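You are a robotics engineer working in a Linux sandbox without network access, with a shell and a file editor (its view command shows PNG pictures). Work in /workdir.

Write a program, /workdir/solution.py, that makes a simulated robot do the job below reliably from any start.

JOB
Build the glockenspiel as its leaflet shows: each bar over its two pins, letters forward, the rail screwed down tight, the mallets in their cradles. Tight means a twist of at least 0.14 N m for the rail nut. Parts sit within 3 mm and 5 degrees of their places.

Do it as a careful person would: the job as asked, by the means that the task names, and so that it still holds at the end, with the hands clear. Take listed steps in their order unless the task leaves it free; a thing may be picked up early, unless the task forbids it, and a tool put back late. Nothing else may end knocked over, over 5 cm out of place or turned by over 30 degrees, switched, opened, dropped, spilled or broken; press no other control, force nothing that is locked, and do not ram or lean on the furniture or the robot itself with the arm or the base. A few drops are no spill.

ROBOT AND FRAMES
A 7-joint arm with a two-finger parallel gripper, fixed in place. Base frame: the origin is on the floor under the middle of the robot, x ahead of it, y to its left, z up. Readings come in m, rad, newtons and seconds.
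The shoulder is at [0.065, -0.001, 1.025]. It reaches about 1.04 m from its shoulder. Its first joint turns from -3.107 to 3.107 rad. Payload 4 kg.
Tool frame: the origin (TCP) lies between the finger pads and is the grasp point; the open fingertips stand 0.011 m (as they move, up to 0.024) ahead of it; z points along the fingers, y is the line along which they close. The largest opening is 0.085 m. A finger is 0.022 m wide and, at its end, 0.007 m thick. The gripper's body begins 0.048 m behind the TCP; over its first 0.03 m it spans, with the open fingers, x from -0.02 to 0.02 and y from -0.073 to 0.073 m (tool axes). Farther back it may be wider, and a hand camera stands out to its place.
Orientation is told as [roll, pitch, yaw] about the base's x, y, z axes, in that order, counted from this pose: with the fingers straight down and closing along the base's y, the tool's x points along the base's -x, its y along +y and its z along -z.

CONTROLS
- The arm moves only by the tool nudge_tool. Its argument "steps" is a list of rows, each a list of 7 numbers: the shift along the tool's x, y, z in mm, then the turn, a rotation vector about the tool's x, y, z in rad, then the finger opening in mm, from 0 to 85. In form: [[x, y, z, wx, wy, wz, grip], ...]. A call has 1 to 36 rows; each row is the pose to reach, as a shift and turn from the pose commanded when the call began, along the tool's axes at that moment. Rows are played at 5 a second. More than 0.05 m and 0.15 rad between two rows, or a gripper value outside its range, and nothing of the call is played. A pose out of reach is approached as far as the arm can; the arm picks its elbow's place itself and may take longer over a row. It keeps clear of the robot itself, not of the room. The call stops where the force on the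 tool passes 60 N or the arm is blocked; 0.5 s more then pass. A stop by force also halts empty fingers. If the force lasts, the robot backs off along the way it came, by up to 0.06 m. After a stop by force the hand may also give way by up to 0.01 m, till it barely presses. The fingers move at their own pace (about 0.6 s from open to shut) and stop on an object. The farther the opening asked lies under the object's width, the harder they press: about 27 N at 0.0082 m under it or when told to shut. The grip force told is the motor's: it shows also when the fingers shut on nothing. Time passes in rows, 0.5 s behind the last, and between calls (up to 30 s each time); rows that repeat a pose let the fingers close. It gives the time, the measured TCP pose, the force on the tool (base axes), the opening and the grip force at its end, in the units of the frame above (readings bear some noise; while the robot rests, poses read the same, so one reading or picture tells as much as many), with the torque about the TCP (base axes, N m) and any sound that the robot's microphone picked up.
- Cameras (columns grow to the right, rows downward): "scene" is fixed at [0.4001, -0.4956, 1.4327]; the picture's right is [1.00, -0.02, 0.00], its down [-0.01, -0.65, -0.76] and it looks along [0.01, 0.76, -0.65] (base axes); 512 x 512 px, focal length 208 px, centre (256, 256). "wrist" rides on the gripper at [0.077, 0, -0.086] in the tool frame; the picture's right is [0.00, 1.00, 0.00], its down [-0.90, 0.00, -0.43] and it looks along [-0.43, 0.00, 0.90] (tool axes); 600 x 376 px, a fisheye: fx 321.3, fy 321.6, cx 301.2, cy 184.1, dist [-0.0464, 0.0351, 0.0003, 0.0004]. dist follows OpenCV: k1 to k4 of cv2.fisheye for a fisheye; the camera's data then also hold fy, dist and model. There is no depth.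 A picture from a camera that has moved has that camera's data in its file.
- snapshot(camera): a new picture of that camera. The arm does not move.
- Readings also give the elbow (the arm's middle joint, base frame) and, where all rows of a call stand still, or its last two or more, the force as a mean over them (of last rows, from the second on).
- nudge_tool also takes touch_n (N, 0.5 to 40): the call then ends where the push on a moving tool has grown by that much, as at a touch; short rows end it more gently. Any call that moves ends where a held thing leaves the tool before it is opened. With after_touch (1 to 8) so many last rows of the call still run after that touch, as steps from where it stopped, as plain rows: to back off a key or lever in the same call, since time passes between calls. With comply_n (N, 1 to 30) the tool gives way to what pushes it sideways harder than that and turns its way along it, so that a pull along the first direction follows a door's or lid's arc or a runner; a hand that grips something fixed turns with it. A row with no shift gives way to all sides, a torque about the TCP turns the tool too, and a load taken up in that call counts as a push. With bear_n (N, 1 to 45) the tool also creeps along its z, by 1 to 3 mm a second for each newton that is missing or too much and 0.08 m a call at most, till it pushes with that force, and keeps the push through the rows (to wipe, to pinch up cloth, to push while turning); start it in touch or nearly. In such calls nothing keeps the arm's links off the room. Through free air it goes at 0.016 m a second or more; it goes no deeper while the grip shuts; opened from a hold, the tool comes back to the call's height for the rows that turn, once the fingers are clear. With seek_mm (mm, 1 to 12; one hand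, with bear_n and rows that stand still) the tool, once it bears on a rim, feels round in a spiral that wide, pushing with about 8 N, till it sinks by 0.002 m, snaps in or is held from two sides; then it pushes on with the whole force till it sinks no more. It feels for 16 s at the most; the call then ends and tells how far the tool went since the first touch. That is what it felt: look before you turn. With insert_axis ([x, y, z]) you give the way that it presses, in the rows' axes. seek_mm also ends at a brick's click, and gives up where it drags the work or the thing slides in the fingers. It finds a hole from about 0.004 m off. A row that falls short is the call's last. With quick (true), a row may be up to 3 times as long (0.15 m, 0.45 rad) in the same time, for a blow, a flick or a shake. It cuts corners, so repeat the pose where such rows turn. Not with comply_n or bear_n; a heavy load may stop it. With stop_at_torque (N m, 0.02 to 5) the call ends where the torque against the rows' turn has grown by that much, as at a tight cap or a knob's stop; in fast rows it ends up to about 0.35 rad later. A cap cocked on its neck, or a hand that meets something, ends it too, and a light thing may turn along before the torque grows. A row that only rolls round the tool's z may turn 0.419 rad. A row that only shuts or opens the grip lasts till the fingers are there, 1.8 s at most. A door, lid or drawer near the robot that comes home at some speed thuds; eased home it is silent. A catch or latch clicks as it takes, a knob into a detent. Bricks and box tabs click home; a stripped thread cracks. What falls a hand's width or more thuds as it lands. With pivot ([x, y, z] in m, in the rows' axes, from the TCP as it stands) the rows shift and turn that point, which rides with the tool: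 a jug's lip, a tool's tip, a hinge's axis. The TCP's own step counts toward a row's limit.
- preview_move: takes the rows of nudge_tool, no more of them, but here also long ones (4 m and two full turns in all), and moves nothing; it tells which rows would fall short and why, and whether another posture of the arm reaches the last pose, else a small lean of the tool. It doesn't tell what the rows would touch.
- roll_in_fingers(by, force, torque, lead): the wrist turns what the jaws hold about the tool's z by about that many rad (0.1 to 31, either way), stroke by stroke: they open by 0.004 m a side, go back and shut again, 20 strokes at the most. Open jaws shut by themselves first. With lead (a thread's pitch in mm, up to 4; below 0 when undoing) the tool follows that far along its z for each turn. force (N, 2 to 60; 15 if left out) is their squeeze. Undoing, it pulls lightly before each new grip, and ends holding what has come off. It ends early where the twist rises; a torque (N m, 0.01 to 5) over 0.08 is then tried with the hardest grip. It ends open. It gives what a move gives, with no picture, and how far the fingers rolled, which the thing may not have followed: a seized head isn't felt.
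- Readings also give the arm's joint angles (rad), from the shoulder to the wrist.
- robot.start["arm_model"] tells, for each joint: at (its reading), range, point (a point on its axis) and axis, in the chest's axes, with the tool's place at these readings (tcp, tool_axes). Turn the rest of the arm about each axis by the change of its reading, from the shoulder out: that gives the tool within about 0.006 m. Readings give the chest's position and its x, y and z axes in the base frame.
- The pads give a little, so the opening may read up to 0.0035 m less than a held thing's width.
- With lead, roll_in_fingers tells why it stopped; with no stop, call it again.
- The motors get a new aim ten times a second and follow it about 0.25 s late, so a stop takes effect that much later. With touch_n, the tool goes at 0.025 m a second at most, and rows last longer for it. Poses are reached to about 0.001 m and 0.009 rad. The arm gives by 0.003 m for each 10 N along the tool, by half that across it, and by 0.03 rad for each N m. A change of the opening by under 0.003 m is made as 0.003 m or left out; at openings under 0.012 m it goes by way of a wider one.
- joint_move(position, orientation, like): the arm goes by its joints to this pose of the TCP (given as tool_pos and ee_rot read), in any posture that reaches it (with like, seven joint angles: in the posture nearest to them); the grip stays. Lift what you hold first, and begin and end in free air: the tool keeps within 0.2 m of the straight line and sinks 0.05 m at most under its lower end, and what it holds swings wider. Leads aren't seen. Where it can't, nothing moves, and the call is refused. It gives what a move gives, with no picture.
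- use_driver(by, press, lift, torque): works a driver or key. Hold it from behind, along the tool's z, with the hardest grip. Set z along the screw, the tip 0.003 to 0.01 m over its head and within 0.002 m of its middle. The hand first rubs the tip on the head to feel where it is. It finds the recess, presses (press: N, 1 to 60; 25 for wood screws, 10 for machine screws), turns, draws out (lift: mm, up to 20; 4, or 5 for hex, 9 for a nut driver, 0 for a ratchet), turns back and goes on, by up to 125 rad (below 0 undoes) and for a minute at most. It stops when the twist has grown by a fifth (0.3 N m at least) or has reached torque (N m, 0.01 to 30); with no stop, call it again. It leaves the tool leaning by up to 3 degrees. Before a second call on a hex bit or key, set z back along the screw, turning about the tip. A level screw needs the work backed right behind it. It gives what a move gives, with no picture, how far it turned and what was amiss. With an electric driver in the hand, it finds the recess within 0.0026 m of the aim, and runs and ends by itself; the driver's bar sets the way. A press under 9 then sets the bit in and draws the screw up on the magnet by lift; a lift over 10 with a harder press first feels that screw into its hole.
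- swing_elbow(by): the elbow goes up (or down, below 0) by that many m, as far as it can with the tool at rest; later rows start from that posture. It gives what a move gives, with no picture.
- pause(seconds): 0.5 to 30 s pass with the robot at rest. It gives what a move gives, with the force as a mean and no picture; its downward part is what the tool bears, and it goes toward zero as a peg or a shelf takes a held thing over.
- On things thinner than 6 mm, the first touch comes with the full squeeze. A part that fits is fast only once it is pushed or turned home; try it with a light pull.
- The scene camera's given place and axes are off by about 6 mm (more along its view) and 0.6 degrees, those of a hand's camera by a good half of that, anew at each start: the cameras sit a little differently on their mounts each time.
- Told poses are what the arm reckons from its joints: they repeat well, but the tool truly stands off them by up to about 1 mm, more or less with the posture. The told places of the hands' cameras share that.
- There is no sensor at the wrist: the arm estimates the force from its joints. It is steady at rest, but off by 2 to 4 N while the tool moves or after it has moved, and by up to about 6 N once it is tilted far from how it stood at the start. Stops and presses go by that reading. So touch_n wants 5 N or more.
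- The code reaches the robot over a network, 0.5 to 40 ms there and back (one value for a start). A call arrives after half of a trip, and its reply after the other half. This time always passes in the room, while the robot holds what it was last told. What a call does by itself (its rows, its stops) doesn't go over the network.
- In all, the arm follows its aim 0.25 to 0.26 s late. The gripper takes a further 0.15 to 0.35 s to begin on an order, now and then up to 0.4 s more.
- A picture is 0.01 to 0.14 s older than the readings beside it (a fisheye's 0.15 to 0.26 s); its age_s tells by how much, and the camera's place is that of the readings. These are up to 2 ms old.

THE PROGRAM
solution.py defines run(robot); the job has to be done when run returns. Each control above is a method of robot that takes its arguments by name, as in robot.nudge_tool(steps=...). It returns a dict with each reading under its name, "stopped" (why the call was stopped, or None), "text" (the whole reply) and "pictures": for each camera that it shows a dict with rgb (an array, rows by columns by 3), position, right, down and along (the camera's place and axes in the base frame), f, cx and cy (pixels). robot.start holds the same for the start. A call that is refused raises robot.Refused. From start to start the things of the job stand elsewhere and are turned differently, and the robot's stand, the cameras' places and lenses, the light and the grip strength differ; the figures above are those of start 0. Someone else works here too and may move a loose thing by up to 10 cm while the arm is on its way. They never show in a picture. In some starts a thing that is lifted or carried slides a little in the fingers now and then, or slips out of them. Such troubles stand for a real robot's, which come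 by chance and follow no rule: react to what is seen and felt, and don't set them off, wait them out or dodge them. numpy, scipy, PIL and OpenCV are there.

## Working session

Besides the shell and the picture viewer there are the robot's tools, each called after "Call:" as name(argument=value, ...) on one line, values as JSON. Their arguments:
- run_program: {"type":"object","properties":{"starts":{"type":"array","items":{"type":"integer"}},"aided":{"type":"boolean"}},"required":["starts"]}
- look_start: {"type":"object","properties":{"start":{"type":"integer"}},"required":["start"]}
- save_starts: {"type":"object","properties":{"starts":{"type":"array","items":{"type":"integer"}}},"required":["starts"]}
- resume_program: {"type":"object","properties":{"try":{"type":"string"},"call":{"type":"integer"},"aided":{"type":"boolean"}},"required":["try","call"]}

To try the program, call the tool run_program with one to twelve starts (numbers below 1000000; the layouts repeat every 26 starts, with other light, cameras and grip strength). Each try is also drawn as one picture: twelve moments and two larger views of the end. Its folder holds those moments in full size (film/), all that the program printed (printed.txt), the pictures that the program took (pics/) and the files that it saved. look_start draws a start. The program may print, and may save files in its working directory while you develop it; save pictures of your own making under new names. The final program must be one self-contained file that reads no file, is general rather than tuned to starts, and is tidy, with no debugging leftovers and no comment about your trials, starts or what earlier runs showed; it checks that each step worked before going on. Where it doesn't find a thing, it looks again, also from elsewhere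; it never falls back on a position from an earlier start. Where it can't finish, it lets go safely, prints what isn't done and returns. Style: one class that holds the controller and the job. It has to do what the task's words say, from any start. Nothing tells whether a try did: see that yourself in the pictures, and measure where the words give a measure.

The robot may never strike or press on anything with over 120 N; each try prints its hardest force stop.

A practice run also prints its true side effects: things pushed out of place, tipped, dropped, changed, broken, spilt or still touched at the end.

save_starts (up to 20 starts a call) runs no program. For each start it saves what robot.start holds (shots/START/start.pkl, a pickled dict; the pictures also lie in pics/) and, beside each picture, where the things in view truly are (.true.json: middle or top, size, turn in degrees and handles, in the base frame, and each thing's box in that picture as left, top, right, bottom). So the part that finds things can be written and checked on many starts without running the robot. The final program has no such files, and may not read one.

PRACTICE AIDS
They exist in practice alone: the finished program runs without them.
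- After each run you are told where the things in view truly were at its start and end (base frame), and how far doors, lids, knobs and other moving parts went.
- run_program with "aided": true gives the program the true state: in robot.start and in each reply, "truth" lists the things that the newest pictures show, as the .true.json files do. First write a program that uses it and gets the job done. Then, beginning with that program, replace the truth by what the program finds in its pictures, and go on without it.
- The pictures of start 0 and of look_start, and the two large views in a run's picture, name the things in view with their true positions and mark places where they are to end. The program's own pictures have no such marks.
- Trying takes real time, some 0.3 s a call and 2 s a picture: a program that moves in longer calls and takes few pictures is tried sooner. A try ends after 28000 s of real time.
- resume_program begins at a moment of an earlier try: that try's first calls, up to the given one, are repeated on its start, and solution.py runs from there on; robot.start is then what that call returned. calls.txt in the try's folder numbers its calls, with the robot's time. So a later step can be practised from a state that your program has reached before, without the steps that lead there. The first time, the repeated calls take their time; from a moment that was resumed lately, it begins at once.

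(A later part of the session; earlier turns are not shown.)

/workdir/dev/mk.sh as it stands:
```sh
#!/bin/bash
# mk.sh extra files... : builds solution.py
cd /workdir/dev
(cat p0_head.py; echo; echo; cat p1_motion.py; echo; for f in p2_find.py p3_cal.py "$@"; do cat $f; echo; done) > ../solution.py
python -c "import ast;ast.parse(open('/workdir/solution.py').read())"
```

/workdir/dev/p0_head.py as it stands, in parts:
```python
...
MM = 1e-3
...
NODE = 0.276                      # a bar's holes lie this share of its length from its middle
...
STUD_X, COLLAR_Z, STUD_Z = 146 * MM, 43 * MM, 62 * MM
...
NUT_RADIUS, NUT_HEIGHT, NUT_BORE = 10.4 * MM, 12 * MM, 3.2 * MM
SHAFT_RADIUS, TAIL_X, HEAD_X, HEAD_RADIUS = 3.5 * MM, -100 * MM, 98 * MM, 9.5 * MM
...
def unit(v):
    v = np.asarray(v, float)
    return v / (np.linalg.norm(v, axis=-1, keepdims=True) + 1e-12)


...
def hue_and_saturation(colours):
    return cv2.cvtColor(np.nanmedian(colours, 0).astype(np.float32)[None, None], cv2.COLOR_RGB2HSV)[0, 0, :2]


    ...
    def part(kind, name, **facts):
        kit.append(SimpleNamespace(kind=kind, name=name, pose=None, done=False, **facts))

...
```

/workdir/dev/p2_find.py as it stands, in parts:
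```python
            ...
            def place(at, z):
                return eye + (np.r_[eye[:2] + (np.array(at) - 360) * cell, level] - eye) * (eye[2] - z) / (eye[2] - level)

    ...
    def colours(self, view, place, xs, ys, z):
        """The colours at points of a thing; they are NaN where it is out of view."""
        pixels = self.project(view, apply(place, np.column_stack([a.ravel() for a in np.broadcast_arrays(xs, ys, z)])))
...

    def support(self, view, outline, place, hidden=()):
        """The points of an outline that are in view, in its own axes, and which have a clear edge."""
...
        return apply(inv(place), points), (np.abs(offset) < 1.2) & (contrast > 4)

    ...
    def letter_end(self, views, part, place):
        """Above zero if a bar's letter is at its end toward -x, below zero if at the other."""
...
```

```bash
cd /workdir/dev && cat p2_find.py p3_cal.py
```

```text
    # ---------------------------------------------------------------- finding things

    def overhead(self, view):
        """The picture laid flat on a plane just over the table, with a way back to places."""
        if 'overhead' not in view:
            eye, level = view['camera'][:3, 3], self.table + 15 * MM
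            cell = max(eye[2] - level, 0.12) / 240
            steps = np.arange(-360, 361) * cell
            pixels = self.project(view, np.stack(np.broadcast_arrays(eye[0] + steps, eye[1] + steps[:, None], level), -1))
            image = self.sample(view['image'], pixels)

            def place(at, z):
                return eye + (np.r_[eye[:2] + (np.array(at) - 360) * cell, level] - eye) * (eye[2] - z) / (eye[2] - level)

            hsv = cv2.cvtColor(cv2.GaussianBlur(image, (0, 0), 1.0) + 2, cv2.COLOR_RGB2HSV)
            view['overhead'] = SimpleNamespace(
                cell=cell, place=place, hue=hsv[..., 0], saturation=hsv[..., 1], shade=np.log(image.mean(2) + 4),
                seen=self.visible(view, pixels))
        return view['overhead']

    def blobs(self, view, hues, size, z):
        """Poses of patches that have about these hues and this length and width."""
        plan, found = self.overhead(view), []
        (length, width), low = size, hues[0]
        coloured = plan.seen & ((plan.hue - low) % 360 < hues[1] - low)
        disc = [cv2.getStructuringElement(cv2.MORPH_ELLIPSE, (2 * round(r / plan.cell) + 1,) * 2)
                for r in (min(width / 6, 6 * MM), min(width / 4, 8 * MM))]
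        for least in (0.72, 0.56, 0.44, 0.36, 0.29, 0.22):
            mask = (coloured & (plan.saturation > least)).astype(np.uint8)
            mask = cv2.morphologyEx(cv2.morphologyEx(mask, cv2.MORPH_CLOSE, disc[0]), cv2.MORPH_OPEN, disc[1])
            for contour in cv2.findContours(mask, cv2.RETR_LIST, cv2.CHAIN_APPROX_SIMPLE)[0]:
                middle, sides, angle = cv2.minAreaRect(contour)
                long = max(sides) * plan.cell
                if not 0.7 * length < long < 1.2 * length:
                    continue
                moments = cv2.moments(contour)
                if not 0.55 * width < moments['m00'] * plan.cell ** 2 / long < 1.15 * width + 10 * MM:
                    continue
                yaw = np.radians(angle) + (sides[1] > sides[0]) * np.pi / 2
                if width < 10 * MM:
                    across = np.array([-np.sin(yaw), np.cos(yaw)])
                    middle += across * (across @ (np.array([moments['m10'], moments['m01']]) / moments['m00'] - middle))
                missing = (length - long) / 2
                for along in (0, missing, -missing) if missing > 5 * MM else (0,):
                    guess = flat(plan.place(middle, z), yaw) @ pose((along, 0, 0))
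                    if all(np.linalg.norm(guess[:3, 3] - other[:3, 3]) > 3 * MM for other in found):
                        found.append(guess)
        return found

    def dark_spots(self, view, z):
        """Poses of dark round spots of a nut's size with a darker middle."""
        plan = self.overhead(view)
        fine, bore, body, around = (cv2.GaussianBlur(plan.shade, (0, 0), s * MM / plan.cell) for s in (1.2, 3, 6, 12))
        clear = cv2.erode(plan.seen.astype(np.uint8), np.ones((round(16 * MM / plan.cell),) * 2)) > 0
        score = np.sqrt(np.maximum(bore - fine, 0) * np.maximum(around - body + 0.02, 0)) * clear
        rows, columns = np.nonzero((score == cv2.dilate(score, np.ones((11, 11)))) & (score > 0.03))
        return [flat(plan.place((columns[k], rows[k]), z + NUT_HEIGHT / 2) - UP * NUT_HEIGHT / 2)
                for k in np.argsort(-score[rows, columns])[:40]]

    def colours(self, view, place, xs, ys, z):
        """The colours at points of a thing; they are NaN where it is out of view."""
        pixels = self.project(view, apply(place, np.column_stack([a.ravel() for a in np.broadcast_arrays(xs, ys, z)])))
        return np.where(self.visible(view, pixels)[:, None], self.sample(view['image'], pixels) + 2, np.nan)

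    def support(self, view, outline, place, hidden=()):
        """The points of an outline that are in view, in its own axes, and which have a clear edge."""
        points, _, offset, contrast, _ = self.edges(view, outline, place, 4, hidden)
        return apply(inv(place), points), (np.abs(offset) < 1.2) & (contrast > 4)

    def likeness(self, view, part, place):
        """How much a picture looks like a part at a pose, from 0 to 1; None if it cannot tell."""
        sight = view['camera'][:3, 3] - place[:3, 3]
        if np.linalg.norm(sight) > 0.45 or unit(sight) @ place[:3, 2] < 0.6:
            return None
        if part.kind == 'nut':
            angles, radii = np.arange(12) * np.pi / 6, np.array([[0.7], [5.2], [6.8], [8.4]]) * MM
            seen = self.colours(view, place, radii * np.cos(angles), radii * np.sin(angles), NUT_HEIGHT / 2)
            if np.isnan(seen[:24]).any():
                return None
            low, face, high = np.nanpercentile(seen[12:].mean(1), [8, 50, 92])
            flaws = [(seen[:12].mean() / face - 0.4) / 0.4, ((high - low) / face - 0.2) / 0.35,
                     (hue_and_saturation(seen[12:])[1] - 0.33) / 0.2]
            return float(np.clip(1 - max(flaws), 0, 1))
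        points, found = self.support(view, part.outline, place)
        run = np.linspace(-0.2, 0.2, 9)[:, None] * part.length
        face = self.colours(view, place, run, np.array([-0.25, 0.25]) * part.width, min(part.half[2], part.width / 3))
        ends = [end.mean() for end in (found[side * points[:, 0] > part.half[0] - 19 * MM] for side in (-1, 1))
                if len(end) > 6]
        if not ends or np.ptp(points[:, 0]) < 1.2 * part.half[0] or np.isnan(face).all():
            return None
        hue, saturation = hue_and_saturation(face)
        if (hue - part.hues[0] + 12) % 360 > part.hues[1] - part.hues[0] + 24 or saturation < 0.15:
            return 0.0
        if part.kind == 'mallet':
            spread = np.array([-4, 0, 4]) * MM
            head = self.colours(view, place, HEAD_X + spread[:, None], spread, 0)
            if np.isnan(head).any():
                return None
            if np.median(head) > 0.6 * np.nanmedian(face):
                return 0.0
        else:
            hole = STUD_X if part.kind == 'rail' else NODE * part.length
            holes = self.colours(view, place, [-hole, hole], 0, part.half[2])
            if (holes.max(1) > 0.7 * np.nanmedian(face.max(1))).any():
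                return 0.2
        return float(found.mean() + 2 * min(ends)) / 3

    def letter_end(self, views, part, place):
        """Above zero if a bar's letter is at its end toward -x, below zero if at the other."""
        votes, run, across = 0.0, np.linspace(0.34, 0.45, 9)[:, None] * part.length, np.linspace(-5, 5, 9) * MM
        for view in views:
            ends = [self.colours(view, place, side * run, across, BAR_HEIGHT / 2) for side in (-1, 1)]
            if not np.isnan(ends).any():
                near, far = (end.std(0).max() for end in ends)
                votes += (near - far) / (near + far + 2)
        return votes

    def guesses(self, view, part):
        z = self.table + part.rests[0]
        if part.kind == 'nut':
            return self.dark_spots(view, z)
        turns = (0, np.pi) if part.kind == 'mallet' else (0,)
        return [guess @ flat((0, 0, 0), turn) @ pose((4 * MM * (part.kind == 'mallet'), 0, 0))
                for guess in self.blobs(view, part.hues, (part.length, part.width), z) for turn in turns]

    def judge(self, views, part, place):
        """A part's likeness over all pictures that tell; those that show it in their middle count most."""
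        total, weight = 0.0, 0.1
        for view in views:
            if self.likeness(view, part, place) is not None:
                nearby = self.fit([view], part.outline, place, (1.5, 1.5, 0.5, 0, 0, 10), (3, 2))[0]
                share = unit(apply(inv(view['camera']), place[:3, 3]))[2] ** 6
                total, weight = total + share * (self.likeness(view, part, nearby) or 0), weight + share
        return total / weight

    def search(self, views, part):
        """The poses at which pictures show a part, with their likeness, the likeliest first."""
        found = []
        taken = [(other.pose, other.half) for other in self.kit if other is not part and other.pose is not None]
        for view in views:
            for guess in self.guesses(view, part):
                if part.kind == 'nut':
                    if (self.likeness(view, part, guess) or 0) < 0.15:
                        continue
                    guess = self.fit([view], part.outline, guess, (2, 2, 0, 0, 0, 0), (3, 2))[0]
                else:
                    guess = self.fit([view], part.outline, guess, (8, 8, 5, 5, 5, 100))[0]
                if (self.likeness(view, part, guess) or 0) < 0.5:
                    continue
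                if any(gap(guess, other)[0] < 8 * MM and mark > 0.7 for mark, other in found):
                    continue
                telling = [other for other in views if self.likeness(other, part, guess) is not None]
                slack = (3, 3, 3, 0, 0, 0) if part.kind == 'nut' else (5, 5, 4, 5 * (part.kind != 'mallet'), 20, 30)
                place = self.fit(telling, part.outline, guess, slack, (6, 4, 3, 2))[0]
                if not taken or clearance([(place, part.half * 0.7)], taken) > 0:
                    found.append((self.judge(views, part, place), place))
        return sorted(found, key=lambda entry: -entry[0])

    def find_leaflet(self, views):
        """The leaflet stands behind the frame; it matters only as a thing to keep clear of."""
        hidden, best = placed(self.frame, frame_boxes()), 0.1
        for x, y, yaw in product(np.linspace(-0.12, 0.12, 7), (0.135, 0.16, 0.185), (-0.05, 0.05)):
            place = self.fit(views, leaflet_outline, self.frame @ flat((x, y, 0), yaw), (20, 20, 0, 0, 0, 50),
                             (24, 14, 8, 4), hidden)[0]
            points, found = map(np.concatenate, zip(*(self.support(view, leaflet_outline, place, hidden) for view in views)))
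            sides = points[:, 2] > MM
            share = np.prod([found[group].sum() / (group.sum() + 5) for group in (sides, ~sides)])
            if share > best:
                self.leaflet, best = place, share


    # ---------------------------------------------------------------- getting ready

    def spot_frame(self, view):
        """The frame's pose, if a picture shows it."""
        fits = [self.fit([view], frame_outline, guess @ flat((0, 0, -PLATE[2]), turn), (15, 15, 15, 5, 5, 100),
                         (10, 6, 4, 3, 2, 1.5), self.on_frame(guess @ flat((0, 0, -PLATE[2]), turn)))
                for guess in self.blobs(view, (15, 45), 2 * PLATE[:2], self.table + PLATE[2]) for turn in (0, np.pi)]
        place, share = max(fits, key=lambda fit: fit[1], default=(None, 0))
        return flat(place[:3, 3], yaw_of(place)) if share > 0.75 else None

    def find_frame(self):
        """Looks round from high above the table."""
        for radius, lean in ((0.45, 0.65), (0.55, 0.8), (0.4, 0.4)):
            for bearing in np.radians([30, 0, 60, -30, 90]):
                tool = hand(self.shoulder + [radius * np.cos(bearing), radius * np.sin(bearing), 0.03], bearing, lean)
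                angles = Rotation.from_matrix(tool[:3, :3] @ np.diag([-1.0, 1.0, -1.0])).as_euler('xyz')
                self.reading = self.robot.joint_move(position=tool[:3, 3].tolist(), orientation=angles.tolist(),
                                                     like=[float(bearing), 0.2, 0, 1.6, 0, 0.8, 0])
                self.aim = self.tool
                self.move(tool, opening=0.085, rest=2)
                self.frame = self.spot_frame(self.look())
                if self.frame is not None:
                    return
        raise Setback('the frame is not to be seen')

    def calibrate(self):
        """Finds how the camera sits on the hand, from views of the frame that have to agree."""
        sightings = []
        for eye, turn, lean in (((0, 60, 270), 0, 0.1), ((-40, 40, 200), 1.2, 0), ((10, 30, 205), 1.45, 0.55),
                                ((0, 60, 190), 0, 0), ((-10, 30, 205), -1.45, 0.55), ((40, 40, 200), -1.2, 0)):
            tool = hand((0, 0, 0), yaw_of(self.frame) + np.pi / 2 + turn, lean)
            tool = shifted(tool, apply(self.frame, np.array(eye) * MM) - (tool @ self.mount)[:3, 3])
            self.travel(shifted(tool, -1.2 * self.frame[:3, 1] * max(0, self.stretch(tool) - 0.71)))
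            view = self.look()
            place, share = self.fit([view], frame_outline, self.frame, (8, 8, 8, 10, 10, 30), (16, 10, 6, 4, 3, 2, 1.5))
            if share < 0.7:
                raise Setback('the frame is not where it was seen')
            sightings.append((view, place))
            self.frame = flat(place[:3, 3], yaw_of(place))
        points = np.array([(x, y, 0.025) for x in (-0.12, 0.12) for y in (-0.05, 0.07)])

        def misfit(p):
            trim, frame = pose(p[:3], p[3:6]), apply(flat(p[6:9], p[9]), points)
            errors = [apply(view['told'] @ trim @ inv(view['camera']) @ place, points) - frame for view, place in sightings]
            return np.r_[np.ravel(errors) / (0.8 * MM), p[:3] / (4 * MM), p[3:6] / 0.007]

        best = least_squares(misfit, np.r_[np.zeros(6), self.frame[:3, 3], yaw_of(self.frame)], x_scale=MM)
        if best.fun[:-6].std() > 1:
            raise Setback('the views of the frame do not agree')
        self.trim, self.frame, self.table = pose(best.x[:3], best.x[3:6]), flat(best.x[6:9], best.x[9]), best.x[8]
        return [dict(view, camera=view['told'] @ self.trim) for view, _ in sightings]

    def survey(self, distance=0.29, shift=0.0):
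        """Looks over the table round the frame for every part that is not yet in its place."""
        spots = [(120, -140), (330, -140), (330, 10), (330, 170), (120, 110),
                 (-120, 110), (-330, 170), (-330, 10), (-330, -140), (-120, -140)]
        views = [self.look_at(apply(self.frame, (x * MM * (1 + 3 * shift), y * MM + shift, 0)), distance, 8 * shift)
                 for x, y in spots]
        if self.leaflet is None:
            self.find_leaflet([view for view in views[2:8] if view])
        loose = [part for part in self.kit if not part.done]
        for part in loose:
            part.pose = None
        for part in loose:
            self.identify([view for view in views if view], part)

    def take_stock(self):
        """Finds all parts, gives each twin the nearer seat, and notes what the parts rest on."""
        for distance, shift in ((0.29, 0), (0.25, 0.06), (0.25, -0.06)):
            self.survey(distance, shift)
            if all(part.pose is not None for part in self.kit):
                break
        left, right = (part for part in self.kit if part.kind == 'nut')
        if left.pose is not None and right.pose is not None and (right.pose - left.pose)[:3, 3] @ self.frame[:3, 0] < 0:
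            left.pose, right.pose = right.pose, left.pose
        for part in self.kit:
            if part.pose is not None and part.kind in RESTS and part.pose[2, 3] > self.table + 0.8 * part.rests[0]:
                self.fixtures += placed(flat((*part.pose[:2, 3], self.table), yaw_of(part.pose)),
                                        [span(*corners) for corners in RESTS[part.kind]])

    # ---------------------------------------------------------------- keeping track

    def settle(self, views, part, place):
        """Fits a part's pose freely, and then as lying level on the table or a rest if it nearly does."""
        slack = {'nut': (3, 3, 4, 120, 120, 0), 'mallet': (6, 5, 5, 0, 60, 60)}.get(part.kind, (6, 5, 5, 100, 80, 60))
        place = self.fit(views, part.outline, place, slack, (10, 7, 5, 3, 2, 1.5))[0]
        height, rests = place[2, 3] - self.table, part.rests
        if (np.abs(apply(inv(self.frame), place[:3, 3])[:2]) < PLATE[:2]).all():
            rests = np.array([PLATE[2] + part.half[2]])
        rest = rests[np.argmin(np.abs(rests - height))]
        if abs(rest - height) < 3.5 * MM and tilt_of(place) < 0.15 and abs(place[2, 0]) * part.half[0] < 2.5 * MM:
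            level = flat((*place[:2, 3], self.table + rest), yaw_of(place))
            place = self.fit(views, part.outline, level, (3, 3, 0, 0, 0, 30 * (part.kind != 'nut')), (5, 3, 2, 1.5))[0]
        return place

    def identify(self, views, part):
        """Takes the likeliest pose that pictures show for a part, if it is likely enough."""
        for mark, place in self.search(views, part)[:1]:
            if mark > 0.55:
                if part.kind == 'bar' and self.letter_end(views, part, place) < 0:
                    place = place @ flat((0, 0, 0), np.pi)
                part.pose = place
        return part.pose is not None

    def seek(self, part):
        """Looks for a part round where it last was, and then all over the table."""
        last, part.pose = part.pose, None
        if last is not None:
            middle = np.r_[last[:2, 3], self.table]
            views = [self.look_at(middle + self.frame[:3, :3] @ by, 0.25, turn)
                     for by, turn in (((0, 0, 0), 0), ((-0.06, 0.05, 0), 0.4), ((0.06, -0.05, 0), -0.4))]
            if self.identify([view for view in views if view], part):
                return
        for distance, shift in ((0.29, 0), (0.24, 0.06), (0.24, -0.06)):
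            self.survey(distance, shift)
            if part.pose is not None:
                return
        raise Failure(f'the {part.name} is not to be seen')

    def on_frame(self, frame):
        """Boxes round the parts that are in their places; those of bars take in the pins."""
        return [box for part in self.kit if part.done
                for box in bulk(part, frame @ part.seat) + [(frame @ part.seat, np.r_[part.half[0], 3 * MM, 8 * MM])] * (part.kind == 'bar')]

    def follow_frame(self, views, hidden=()):
        """The frame is loose, so its pose is renewed from each picture that aims a part at it."""
        hidden = [*hidden, *self.on_frame(self.frame)]
        place, share = self.fit(views, frame_outline, self.frame, (3, 3, 0.7, 1.5, 1.5, 15), (10, 6, 4, 3, 2, 1.5), hidden)
        print('   frame', fmt(inv(self.frame) @ place), round(share, 2))  # DEV
        if share < 0.5:
            raise Setback('the frame is not where it was')
        self.frame = flat((*place[:2, 3], self.table), yaw_of(place))
        return place
```

```bash
cd /workdir/dev && cat p4_job.py dbg.py
```

```text
    # ---------------------------------------------------------------- taking a part

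    def effort(self, tool, opening, obstacles):
        """How awkward a pose of the hand is; infinite if the arm cannot take it or has no room."""
        if not self.reachable(tool):
            return np.inf
        boxes = placed(tool, hand_boxes(opening))
        room, to_leaflet = clearance(boxes, obstacles[:-1]), clearance(boxes, obstacles[-1:])
        if room < 0.4 * MM or to_leaflet < -5 * MM:
            return np.inf
        return (tilt_of(tool) + 0.1 * abs(wrap(yaw_of(tool) - self.bearing(tool[:3, 3])))
                + 15 * max(0, self.stretch(tool) - EASY_STRETCH) + 100 * max(0, 4 * MM - room)
                + 20 * max(0, 15 * MM - to_leaflet) + 200 * max(0, 3 * MM - to_leaflet))

    def choose_seat(self, part, held, obstacles):
        """The cost of the easiest way to seat a part that is held so, and that seat in the frame's axes."""
        def cost(seat):
            tool = self.frame @ seat @ inv(held)
            if not self.reachable(tool):
                return np.inf
            return self.effort(shifted(tool, part.hover * UP), part.width + 7 * MM, obstacles)

        return min(((extra + cost(part.seat @ turn), part.seat @ turn) for extra, turn in part.turns),
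                   key=lambda way: way[0])

    def choose_grip(self, part):
        """The tool's pose in the part's axes, and the opening, that suit both taking and seating it."""
        obstacles, ways = self.obstacles(part), []
        for (cost, grip), (narrow, spare) in product(part.grips, ((0, 13 * MM), (0.15, 8 * MM), (0.4, 5 * MM))):
            tool, opening = part.pose @ grip, part.width + spare
            above = self.effort(shifted(tool, APPROACH * UP), opening, obstacles)
            if above < np.inf:
                ways.append((cost + narrow + max(above, self.effort(tool, opening, obstacles)), grip, opening))
        least, best = np.inf, None
        for cost, grip, opening in sorted(ways, key=lambda way: way[0]):
            if cost >= least:
                break
            cost += self.choose_seat(part, inv(grip), obstacles)[0]
            if cost < least:
                least, best = cost, (grip, opening)
        if best is None:
            raise Setback('there is no room for the fingers')
        return best

    def approach(self, part):
        """Brings the open fingers over a part, makes sure of its pose, and returns the grip."""
        for _ in range(4):
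            if part.pose is None:
                self.seek(part)
            views = []
            if part.kind == 'nut':
                views = [view for turn in (0.9, -0.9) if (view := self.look_at(part.pose[:3, 3], 0.17, turn))]
                if views:
                    part.pose = self.settle(views, part, part.pose)
                    if self.judge(views, part, part.pose) < 0.4:
                        self.seek(part)
                        continue
            grip, opening = self.choose_grip(part)
            self.travel(shifted(part.pose @ grip, APPROACH * UP), opening)
            views.append(self.look())
            place = self.settle(views, part, part.pose)
            mark = self.likeness(views[-1], part, place)
            print(part.name, 'seen', fmt(inv(self.frame) @ place), mark, 'tool', fmt(inv(self.frame) @ self.tool), opening)  # DEV
            if (mark or 0) < 0.6:
                self.seek(part)
                continue
            distance, angle = gap(part.pose, place)
            part.pose = place
            if distance < 7 * MM and angle < 0.15:
                return grip
        raise Setback('it does not look as it should')

    def lower(self, poses, force=6.0):
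        """Goes down through poses until the hand touches. Returns how far it is still above the last."""
        self.play(poses, touch_n=force)
        return self.tool[2, 3] - poses[-1][2, 3]

    def holding(self):
        return self.reading['gripper_force'] > 8 and -3.6 * MM < self.reading['width'] - self.part.width < 3 * MM

    def pick(self, part):
        grip = self.approach(part)
        tool = part.pose @ grip
        self.move(shifted(tool, APPROACH * 0.6 * UP), step=0.01, rest=0)
        short = self.lower(self.rows(self.aim, tool, 0.004) + [tool] * 2)
        if short > 2 * MM:
            short = self.lower(self.rows(self.aim, tool, 0.002) + [tool] * 2)
        if short > (5 * MM if part.kind == 'nut' else 2 * MM):
            raise Setback('the fingers met something on their way down')
        if self.reading['stopped']:
            self.move(shifted(self.aim, 1.5 * MM * UP))
        self.set_fingers(max(0, part.width - 9 * MM))
        self.part, self.held = part, inv(self.tool) @ part.pose
        self.held[1, 3] = 0
        print('   gripped', self.reading['width'], self.reading['gripper_force'], fmt(grip @ inv(self.tool) @ part.pose), round(short * 1e3, 1))  # DEV
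        if not self.holding():
            raise Setback('the fingers did not close on it')
        self.carry(shifted(self.aim, 20 * MM * UP), step=0.007)

    def carry(self, tool, **options):
        why = self.move(tool, rest=2, **options)
        if why or not self.holding():
            raise Setback(why or 'it slipped out of the fingers')

    # ---------------------------------------------------------------- seating a part

    def check_hold(self, view):
        """Measures how the part lies in the fingers, where it may have slid."""
        part, fits = self.part, []
        slack = {'nut': (2, 2, 0.3, 2, 2, 0), 'mallet': (6, 1, 2, 0, 80, 20)}.get(part.kind, (5, 1, 2, 15, 80, 20))
        for slide, pitch in product((0, -6 * MM, 6 * MM, -13 * MM, 13 * MM), (0, -0.1, 0.1)):
            guess = view['tool'] @ pose((0, 0, 0.02), (0, pitch, 0)) @ pose((slide, 0, -0.02)) @ self.held
            place = self.fit([view], part.outline, guess, slack)[0]
            fits.append((self.likeness(view, part, place) or 0, place))
            if fits[-1][0] > 0.85:
                break
        mark, place = max(fits, key=lambda fit: fit[0])
        print('   hold', fmt(inv(view['tool'] @ self.held) @ place), round(mark, 2), len(fits))  # DEV
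        if mark < 0.5:
            raise Setback('it does not lie well in the fingers')
        self.held = inv(view['tool']) @ place
        return place

    def aim_at_seat(self, part):
        """Brings the held part over its seat by sight, and returns the seat's pose."""
        seat, frame = self.choose_seat(part, self.held, self.obstacles())[1], self.frame
        self.travel(shifted(frame @ seat, (part.hover + 10 * MM) * UP) @ inv(self.held))
        for _ in range(4):
            if not self.holding():
                raise Setback('it slipped out of the fingers')
            view = self.look()
            frame = self.follow_frame([view], bulk(part, self.check_hold(view)))
            cost, seat = self.choose_seat(part, self.held, self.obstacles())
            if cost == np.inf:
                raise Setback('it cannot be seated the way it is held')
            target = shifted(frame @ seat, part.hover * UP) @ inv(self.held)
            distance, angle = gap(self.tool, target)
            if distance < 3 * MM and angle < 0.03:
                return frame @ seat
            self.carry(target, step=0.005)
        raise Setback('it does not come to rest over its place')

    def descent(self, seat, high, low, step, wiggle=0.0, swing=0.0, about=(0, 0, 0), dip=0.0):
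        """Tool poses that sink the held part between two heights over its seat. It circles by
        `wiggle`, swings about its point `about`, and that point hangs lowest by the angle `dip`."""
        poses, pivot = [], apply(seat, about)
        count = int(np.ceil((high - low) / step))
        for k, z in enumerate(np.linspace(high, low, count + 1)):
            share, phase = min(1, k / 2, (count - k) / 2), k * np.pi / 3
            shift = wiggle * share * np.array([np.cos(phase), np.sin(phase), 0]) + z * UP
            turn = swing * share * np.sin(phase) * UP + dip * np.cross(UP, unit(pivot - seat[:3, 3]))
            poses.append(pose(pivot + shift, turn) @ pose(-pivot) @ seat @ inv(self.held))
        return poses

    def sink(self, part, seat):
        """Lowers the held part onto its pins, studs or cradles. Tells whether it went on."""
        if part.kind == 'bar':
            short = self.lower(self.descent(seat, 12 * MM, 5.8 * MM, 0.8 * MM, 0.5 * MM))
            allowed = 1.8 * MM
        elif part.kind == 'mallet':
            short = self.lower(self.descent(seat, 13 * MM, 1 * MM, 1 * MM))
            allowed = 3 * MM
        elif part.kind == 'nut':
            short = self.lower(self.descent(seat, 13 * MM, 7 * MM, 0.35 * MM, 0.8 * MM), 5)
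            allowed = 2 * MM
        else:
            near = (np.sign(self.held[0, 0]) * STUD_X, 0, 0)
            self.play(self.descent(seat, 21 * MM, 15.5 * MM, 0.3 * MM, 0.9 * MM, 0, near, 0.014)
                      + self.descent(seat, 15.2 * MM, 10 * MM, 0.3 * MM, 0, 0.01, near, 0.014), touch_n=9)
            state(self, '   rail')  # DEV
            short = np.inf if self.reading['stopped'] else self.lower(self.descent(seat, 11 * MM, 0.5 * MM, 1 * MM), 8)
            allowed = 12 * MM
        print('   sink', round(short * 1e3, 1), fmt(inv(seat) @ self.tool @ self.held), (self.reading['stopped'] or '')[:40])  # DEV
        return short < allowed

    def release(self):
        part = self.part
        part.pose = self.tool @ self.held
        self.set_fingers(part.width + 7 * MM)
        self.part = None
        self.move(shifted(self.aim, 25 * MM * UP), step=0.008, rest=2)

    def put(self, part):
        for _ in range(4):
            seat = self.aim_at_seat(part)
            if self.sink(part, seat) and self.holding():
                self.release()
                return
            self.carry(shifted(seat, part.hover * UP) @ inv(self.held), step=0.004)
        raise Setback('it does not go onto its place')

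    def offset(self, views, part, high=0.0):
        """How far the ends of a part are from where they belong when it stands `high` over its seat."""
        others = [box for other in self.kit if other.done and other is not part and other.seat[2, 3] > part.seat[2, 3] + MM
                  for box in bulk(other, self.frame @ other.seat)]
        seat = shifted(self.follow_frame(views, bulk(part, self.frame @ part.seat)) @ part.seat, high * UP)
        slack = {'nut': (0.7, 0.7, 3, 20, 20, 0), 'mallet': (4, 2, 3, 0, 40, 20)}.get(part.kind, (3, 3, 4, 40, 60, 30))
        place, share = self.fit(views, part.outline, seat, slack, (10, 7, 5, 3, 2, 1.5), others)
        ends = np.array([[-0.6], [0.6]]) * part.half * (1, 0, 0)
        errors = apply(place, ends) - apply(seat, ends)
        print('   sits', fmt(inv(seat) @ place), round(share, 2))  # DEV
        if share < 0.55:
            return np.inf
        part.pose = place
        return np.linalg.norm(errors, axis=1).max()

    # ---------------------------------------------------------------- screwing

    def choose_stroke(self, nut):
        """The tool poses of one clockwise stroke round a stud, as upright and as long as reach allows."""
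        centre, obstacles = flat(apply(self.frame, nut.seat[:3, 3])), self.obstacles(nut)
        for lean, swing in ((0, 1.1), (0.15, 0.9), (0.3, 0.8), (0.45, 0.75), (0.6, 0.6), (0.75, 0.5)):
            for middle in self.bearing(centre[:3, 3]) + np.array([0, -0.3, 0.3]):
                stroke = [centre @ grip_at(0, -4 * MM, middle + turn, lean, nut.width)
                          for turn in np.linspace(swing, -swing, round(16 * swing) + 1)]
                if all(self.stretch(tool) < 0.715 and self.effort(tool, 0.028, obstacles) < np.inf for tool in stroke):
                    return stroke, 2 * swing
        raise Failure(f'the {nut.name} is out of reach')

    def screw(self, nut, turns):
        """Turns a nut until stroke after stroke is stopped by the twist, or for so many turns."""
        stroke, angle = self.choose_stroke(nut)
        self.travel(shifted(stroke[0], APPROACH * UP), 0.03)
        if self.lower(self.rows(self.aim, stroke[0], 0.004) + stroke[:1]) > 3 * MM:
            raise Setback('the fingers met something on their way down')
        turned, stalls, log = 0.0, 0, []
        while turned < 2 * np.pi * turns and stalls < 3:
            self.set_fingers(nut.width - 9 * MM)
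            if abs(self.reading['width'] - nut.width) > 3.6 * MM:
                raise Setback('the fingers did not close on it')
            self.play(stroke[1:], stop_at_torque=TWIST if turned > 2 * np.pi else 2 * TWIST)
            reached = int(np.argmin([gap(self.tool, tool)[1] for tool in stroke]))
            stalls = stalls + 1 if reached < 0.6 * len(stroke) else 0
            turned += angle * max(reached, 1) / (len(stroke) - 1)
            log.append(reached)  # DEV
            self.set_fingers(0.028)
            self.play(stroke[reached::-1])
        print('   screw', round(angle, 2), round(turned / 2 / np.pi, 1), log)  # DEV
        self.move(shifted(self.aim, APPROACH * UP), step=0.01)

    def views_of(self, part):
        """Two close pictures of a part's seat."""
        seat = self.frame @ part.seat
        if part.kind == 'nut':
            spots = [(seat[:3, 3], 0.17, turn) for turn in (0.9, -0.9)]
        else:
            spots = [(apply(seat, (side * 0.6 * part.half[0], 0, 0)), 0.18, 0) for side in (-1, 1)]
        return [view for spot in spots if (view := self.look_at(*spot, opening=0.05))]

    # ---------------------------------------------------------------- the job

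    def set_down(self):
        """Puts a held part back where it was taken, or else onto what lies under it, and lifts the hand."""
        part = self.part
        if part is not None and self.holding():
            home = part.pose @ inv(self.held)
            with suppress(Setback):
                self.move(shifted(self.aim, 15 * MM * UP), step=0.005)
                self.travel(shifted(home, APPROACH * UP))
            self.lower(self.rows(self.aim, shifted(self.aim, (self.table - self.aim[2, 3]) * UP), 0.003))
        if part is not None:
            part.pose = flat((self.tool @ self.held)[:3, 3], yaw_of(self.tool @ self.held))
            self.part = None
            self.set_fingers(part.width + 8 * MM)
        self.move(shifted(self.aim, UP * max(0, self.table + 0.11 - self.aim[2, 3])), step=0.01)

    def install(self, part):
        for _ in range(6):
            try:
                self.pick(part)
                self.put(part)
                if part.kind == 'nut':
                    if self.offset([self.look()], part, 6.5 * MM) > 3 * MM:
                        raise Setback('it does not stand on its stud')
                    self.screw(part, 8.5)
                if self.offset([self.look()] if part.kind == 'bar' else self.views_of(part), part) > 2.3 * MM:
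                    raise Setback('it does not sit in its place')
                part.done = True
                return
            except Setback as why:
                print(f'The {part.name}: {why}.')
                self.set_down()
        raise Failure(f'the {part.name} could not be fitted')

    def build(self):
        try:
            self.find_frame()
            self.calibrate()
            self.take_stock()
            for part in self.kit:
                self.install(part)
        except (Setback, Failure, self.robot.Refused) as why:
            print(f'Stopped: {why}.')
        with suppress(Setback, self.robot.Refused):
            self.set_down()
            self.move(shifted(self.aim, UP * max(0, self.table + 0.2 - self.aim[2, 3])))
        missing = [part.name for part in self.kit if not part.done]
        print('Not done: ' + ', '.join(missing) + '.' if missing else 'The glockenspiel is built.')


def run(robot):
    Builder(robot).build()


import pickle, time
def fmt(a):
    e=Rotation.from_matrix(a[:3,:3]).as_euler('xyz')
    return f"{np.round(a[:3,3]*1e3,2)} {np.round(np.degrees(e),2)}"
def draw(b,view,things,scale=2):
    im=cv2.resize((255*(view['image'][...,::-1]/255)**0.7).astype(np.uint8),None,fx=scale,fy=scale,interpolation=cv2.INTER_CUBIC)
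    for outline,place in things:
        P=apply(place,outline(apply(inv(place),view['camera'][:3,3]))[:,:3])
        for u in b.project(view,P):
            u=(u+.5)*scale-.5
            if abs(u).max()<5000: cv2.circle(im,(int(u[0]*16),int(u[1]*16)),12,(0,255,0),-1,cv2.LINE_AA,4)
    return im
def state(b,tag=''):
    r=b.reading
    print(tag,'t',r['time_s'],'tool',fmt(inv(b.frame)@b.tool) if b.frame is not None else r['tool_pos'],'F',r.get('mean force',r['ft_force']),'T',r['ft_torque'],'w',r['width'],r['gripper_force'],(r['stopped'] or '')[:90],[l for l in r['text'].split('\n') if ':' not in l or l.startswith(('sound','heard','roll'))])
```

```bash
cd /workdir; tail -30 runs/020_start2/printed.txt; ls runs/020_start2; cat dev/off.py
```

```text
   frame [ 0.38 -0.22 -0.35] [0.   0.   0.04] 0.81
   sink -0.3 [-0.69  0.26  5.52] [-0.25 -0.07 -0.14] 
   frame [-0.1   0.48 -0.34] [ 0.06  0.01 -0.1 ] 0.84
   sits [ 0.45 -0.18  1.32] [ 0.09 -0.8   0.81] 0.95
rail seen [  23.39 -158.8     4.  ] [  -0.    -0.  -176.5] 0.8428571428571429 tool [  89.93 -153.67   57.81] [-1.7977e+02  1.1000e-01  3.5200e+00] 0.031000000000000003
   gripped 0.0179 23.3 [0.03 0.08 0.44] [ 0.11  0.23 -0.07] -0.6
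   hold [0.89 0.08 0.28] [-0.01  0.    0.16] 0 15
The rail: it does not lie well in the fingers.
rail seen [  22.92 -159.03    4.  ] [   0.      0.   -176.31] 0.9093137254901961 tool [  89.27 -154.29   57.01] [-179.83    0.23    3.69] 0.031000000000000003
   gripped 0.0179 23.3 [ 0.14 -0.29 -0.17] [-0.11 -0.11  0.  ] 0.3
   hold [0.44 0.04 0.15] [ 0.   -0.22  0.05] 0 15
The rail: it does not lie well in the fingers.
rail seen [  22.44 -158.76    4.  ] [  -0.     -0.   -176.51] 0.9975124378109452 tool [  88.12 -155.02   58.01] [ 1.7989e+02 -1.1000e-01  3.5200e+00] 0.031000000000000003
   gripped 0.0179 24.0 [ 0.27 -0.26  0.5 ] [-0.11 -0.   -0.03] -0.5
   hold [-0.19 -0.05  0.4 ] [-0.01 -0.3   0.  ] 0 15
The rail: it does not lie well in the fingers.
rail seen [  23.14 -158.04    4.  ] [   0.      0.   -176.66] 1.0 tool [  87.98 -155.03   57.71] [180.    0.    3.4] 0.031000000000000003
   gripped 0.0179 24.2 [-0.21  0.37 -0.2 ] [ 0.    0.   -0.06] 0.2
   hold [-0.02  0.06 -0.22] [0.   0.08 0.13] 0 15
The rail: it does not lie well in the fingers.
rail seen [  23.06 -157.68    4.  ] [   0.     -0.   -176.48] 0.967209407507915 tool [  88.67 -153.91   58.11] [1.80e+02 1.10e-01 3.52e+00] 0.031000000000000003
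   gripped 0.0179 23.7 [-0.4  -0.19  0.07] [-0.    0.11 -0.  ] -0.1
   hold [ 0.09  0.02 -0.09] [0.02 0.11 0.04] 0 15
The rail: it does not lie well in the fingers.
rail seen [  22.36 -158.2     4.  ] [   0.     -0.   -176.87] 1.0 tool [  88.22 -154.44   57.61] [179.89   0.     3.12] 0.031000000000000003
   gripped 0.0179 23.9 [ 0.24 -0.19  0.  ] [-0.11 -0.   -0.39] -0.0
   hold [-0.21 -0.33  0.27] [ 0.02 -0.11  0.15] 0 15
The rail: it does not lie well in the fingers.
Stopped: the rail could not be fitted.
Not done: rail, left nut, right nut, rear mallet, front mallet.
calls.txt
film
film.png
pics
printed.txt
solution.py
import pickle,glob,sys,time,cv2,numpy as np
import importlib.util
def module(files):
    src=''.join(open('/workdir/dev/'+f).read() for f in files); open('/tmp/sol_off.py','w').write(src)
    spec=importlib.util.spec_from_file_location('sol_off','/tmp/sol_off.py'); m=importlib.util.module_from_spec(spec); spec.loader.exec_module(m); return m
class Dummy: pass
def load(m,run):
    V=pickle.load(open(run+'/views.pkl','rb')); s=int(run.split('start')[-1])
    r=Dummy(); r.start=pickle.load(open(f'/workdir/shots/{s%26}/start.pkl','rb')); b=m.Builder(r)
    T={}
    for v in V:
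        v['image']=v['rgb'].astype(np.float32)
        for t in v['truth'] or []: T[(t['name'],tuple(t['centre']))]=t
    return s,b,V,list(T.values())
RUNS=sorted(glob.glob('/workdir/runs/01[56]_start*'),key=lambda r:int(r.split('start')[-1]))
def sets(m):
    import os
    CAL=pickle.load(open('/workdir/dev/cal.pkl','rb'))
    for run in sorted(glob.glob('/workdir/runs/01[89]_start*'))+RUNS:
        if not os.path.exists(run+'/views.pkl'): continue
        s=int(run.split('start')[-1])
        if run in RUNS:
            s,b,V,T=load(m,run); b.trim,b.frame=CAL[s]; V=[v for v in V if v['tag']!='sweep']
            for v in V: v['camera']=v['told']@b.trim
        else:
            D=pickle.load(open(run+'/views.pkl','rb')); r=Dummy(); r.start=pickle.load(open(f'/workdir/shots/{s%26}/start.pkl','rb')); b=m.Builder(r)
            V,T,b.trim,b.frame=D['views'],D['truth'],D['trim'],D['frame']
            for v in V: v['image']=v['rgb'].astype(np.float32)
        b.table=b.frame[2,3]
        yield s,b,V,T
```

```bash
cd /workdir && ls runs/020_start2/pics | tail -8; cat dev/vm.py; tail -5 runs/020_start2/calls.txt; grep -n "snapshot" runs/020_start2/calls.txt | tail -15
```

```text
286_wrist.json
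286_wrist.png
292_wrist.json
292_wrist.png
300_wrist.json
300_wrist.png
307_wrist.json
307_wrist.png
import sys,pickle,cv2,numpy as np
def tile(ims,cols):
    h=max(i.shape[0] for i in ims); w=max(i.shape[1] for i in ims)
    ims=[cv2.copyMakeBorder(i,0,h-i.shape[0],0,w-i.shape[1],0) for i in ims]
    while len(ims)%cols: ims.append(ims[0]*0)
    return np.vstack([np.hstack(ims[i:i+cols]) for i in range(0,len(ims),cols)])
if __name__=='__main__':
    V=pickle.load(open(sys.argv[1],'rb')); sc=float(sys.argv[2]); cols=int(sys.argv[3]); idx=list(map(int,sys.argv[4:])) or range(len(V))
    cv2.imwrite('/workdir/v/a.png',tile([cv2.resize(V[i]['rgb'][::-1,::-1,::-1],None,fx=sc,fy=sc,interpolation=cv2.INTER_AREA) for i in idx],cols))
271 407.4 s nudge_tool
272 408.7 s nudge_tool
273 411.3 s nudge_tool
274 412.2 s nudge_tool
275 413.5 s nudge_tool
189:189 268.5 s snapshot
191:191 269.9 s snapshot
195:195 275.6 s snapshot
197:197 279.8 s snapshot
203:203 288.7 s snapshot
210:210 302.1 s snapshot
216:216 310.8 s snapshot
223:223 323.9 s snapshot
229:229 332.8 s snapshot
236:236 345.9 s snapshot
242:242 354.8 s snapshot
249:249 368.0 s snapshot
255:255 377.1 s snapshot
262:262 390.5 s snapshot
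268:268 399.4 s snapshot
```

```bash
cd /workdir && python -c "
import cv2,numpy as np
a=[cv2.imread(f'runs/020_start2/pics/{n}_wrist.png') for n in (300,307)]
cv2.imwrite('v/a.png',np.hstack(a))"; ls runs/020_start2/pics | wc -l; sed -n 200,216p runs/020_start2/calls.txt
```

```text
156
200 284.0 s nudge_tool
201 285.5 s nudge_tool
202 288.7 s nudge_tool
203 288.7 s snapshot
204 290.4 s nudge_tool
205 293.5 s nudge_tool
206 296.8 s nudge_tool
207 298.1 s nudge_tool
208 300.6 s nudge_tool
209 302.1 s nudge_tool
210 302.1 s snapshot
211 303.1 s nudge_tool
212 305.0 s nudge_tool
213 306.1 s nudge_tool
214 307.6 s nudge_tool
215 310.8 s nudge_tool
216 310.8 s snapshot
```

View /workdir/v/a.png

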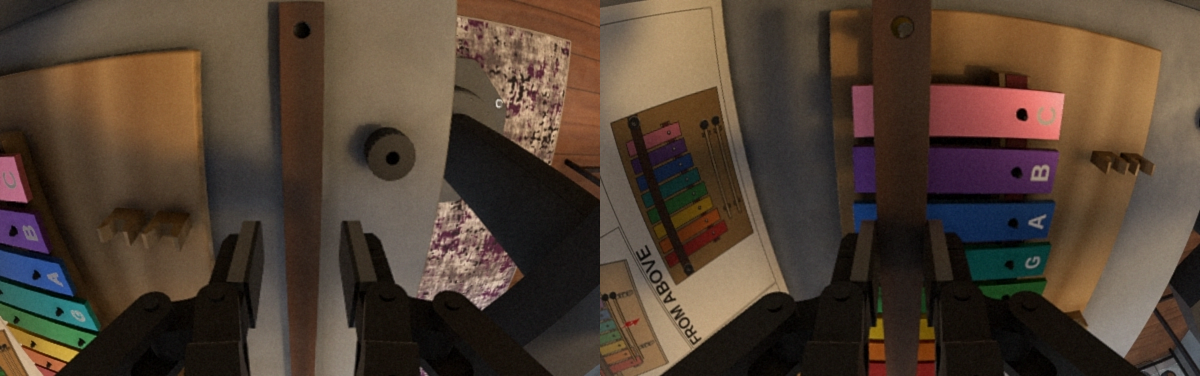

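```bash
cd /workdir/dev && python - <<'E'
import re
s=open('p2_find.py').read()
old=s[s.index("    def likeness("):s.index("    def letter_end(")]
new='''    def agreement(self, view, part, place):
        """How well a picture bears out a part's outline, its ends above all, and what length of it shows."""
        points, found = self.support(view, part.outline, place)
        if part.kind == 'nut':
            return found.sum() / (len(found) + 2), 0.0
        ends = [end.mean() for end in (found[side * points[:, 0] > part.half[0] - 19 * MM] for side in (-1, 1))
                if len(end) > 6]
        return ((found.mean() + 2 * min(ends)) / 3, np.ptp(points[:, 0])) if ends else (0.0, 0.0)

    def likeness(self, view, part, place):
        """How much a picture looks like a part at a pose, from 0 to 1; None if it cannot tell."""
        sight = view['camera'][:3, 3] - place[:3, 3]
        if np.linalg.norm(sight) > 0.45 or unit(sight) @ place[:3, 2] < 0.6:
            return None
        if part.kind == 'nut':
            angles, radii = np.arange(12) * np.pi / 6, np.array([[0.7], [5.2], [6.8], [8.4]]) * MM
            seen = self.colours(view, place, radii * np.cos(angles), radii * np.sin(angles), NUT_HEIGHT / 2)
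            if np.isnan(seen[:24]).any():
                return None
            low, face, high = np.nanpercentile(seen[12:].mean(1), [8, 50, 92])
            flaws = [(seen[:12].mean() / face - 0.4) / 0.4, ((high - low) / face - 0.2) / 0.35,
                     (hue_and_saturation(seen[12:])[1] - 0.33) / 0.2]
            return float(np.clip(1 - max(flaws), 0, 1))
        mark, length = self.agreement(view, part, place)
        run = np.linspace(-0.2, 0.2, 9)[:, None] * part.length
        face = self.colours(view, place, run, np.array([-0.25, 0.25]) * part.width, min(part.half[2], part.width / 3))
        if length < 1.1 * part.half[0] or np.isnan(face).all():
            return None
        hue, saturation = hue_and_saturation(face)
        if (hue - part.hues[0] + 12) % 360 > part.hues[1] - part.hues[0] + 24 or saturation < 0.15:
            return 0.0
        if part.kind == 'mallet':
            spread = np.array([-4, 0, 4]) * MM
            head = self.colours(view, place, HEAD_X + spread[:, None], spread, 0)
            if np.isnan(head).any():
                return None
            if np.median(head) > 0.6 * np.nanmedian(face):
                return 0.0
        else:
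            hole = STUD_X if part.kind == 'rail' else NODE * part.length
            holes = self.colours(view, place, [-hole, hole], 0, part.half[2])
            if (holes.max(1) > 0.7 * np.nanmedian(face.max(1))).any():
                return 0.2
        return float(mark)

'''
s=s.replace(old,new); open('p2_find.py','w').write(s)
s=open('p4_job.py').read()
s=s.replace("fits.append((self.likeness(view, part, place) or 0, place))","fits.append((self.agreement(view, part, place)[0], place))")
open('p4_job.py','w').write(s)
E
./mk.sh p4_job.py dbg.py
```

```text
(no output)
```

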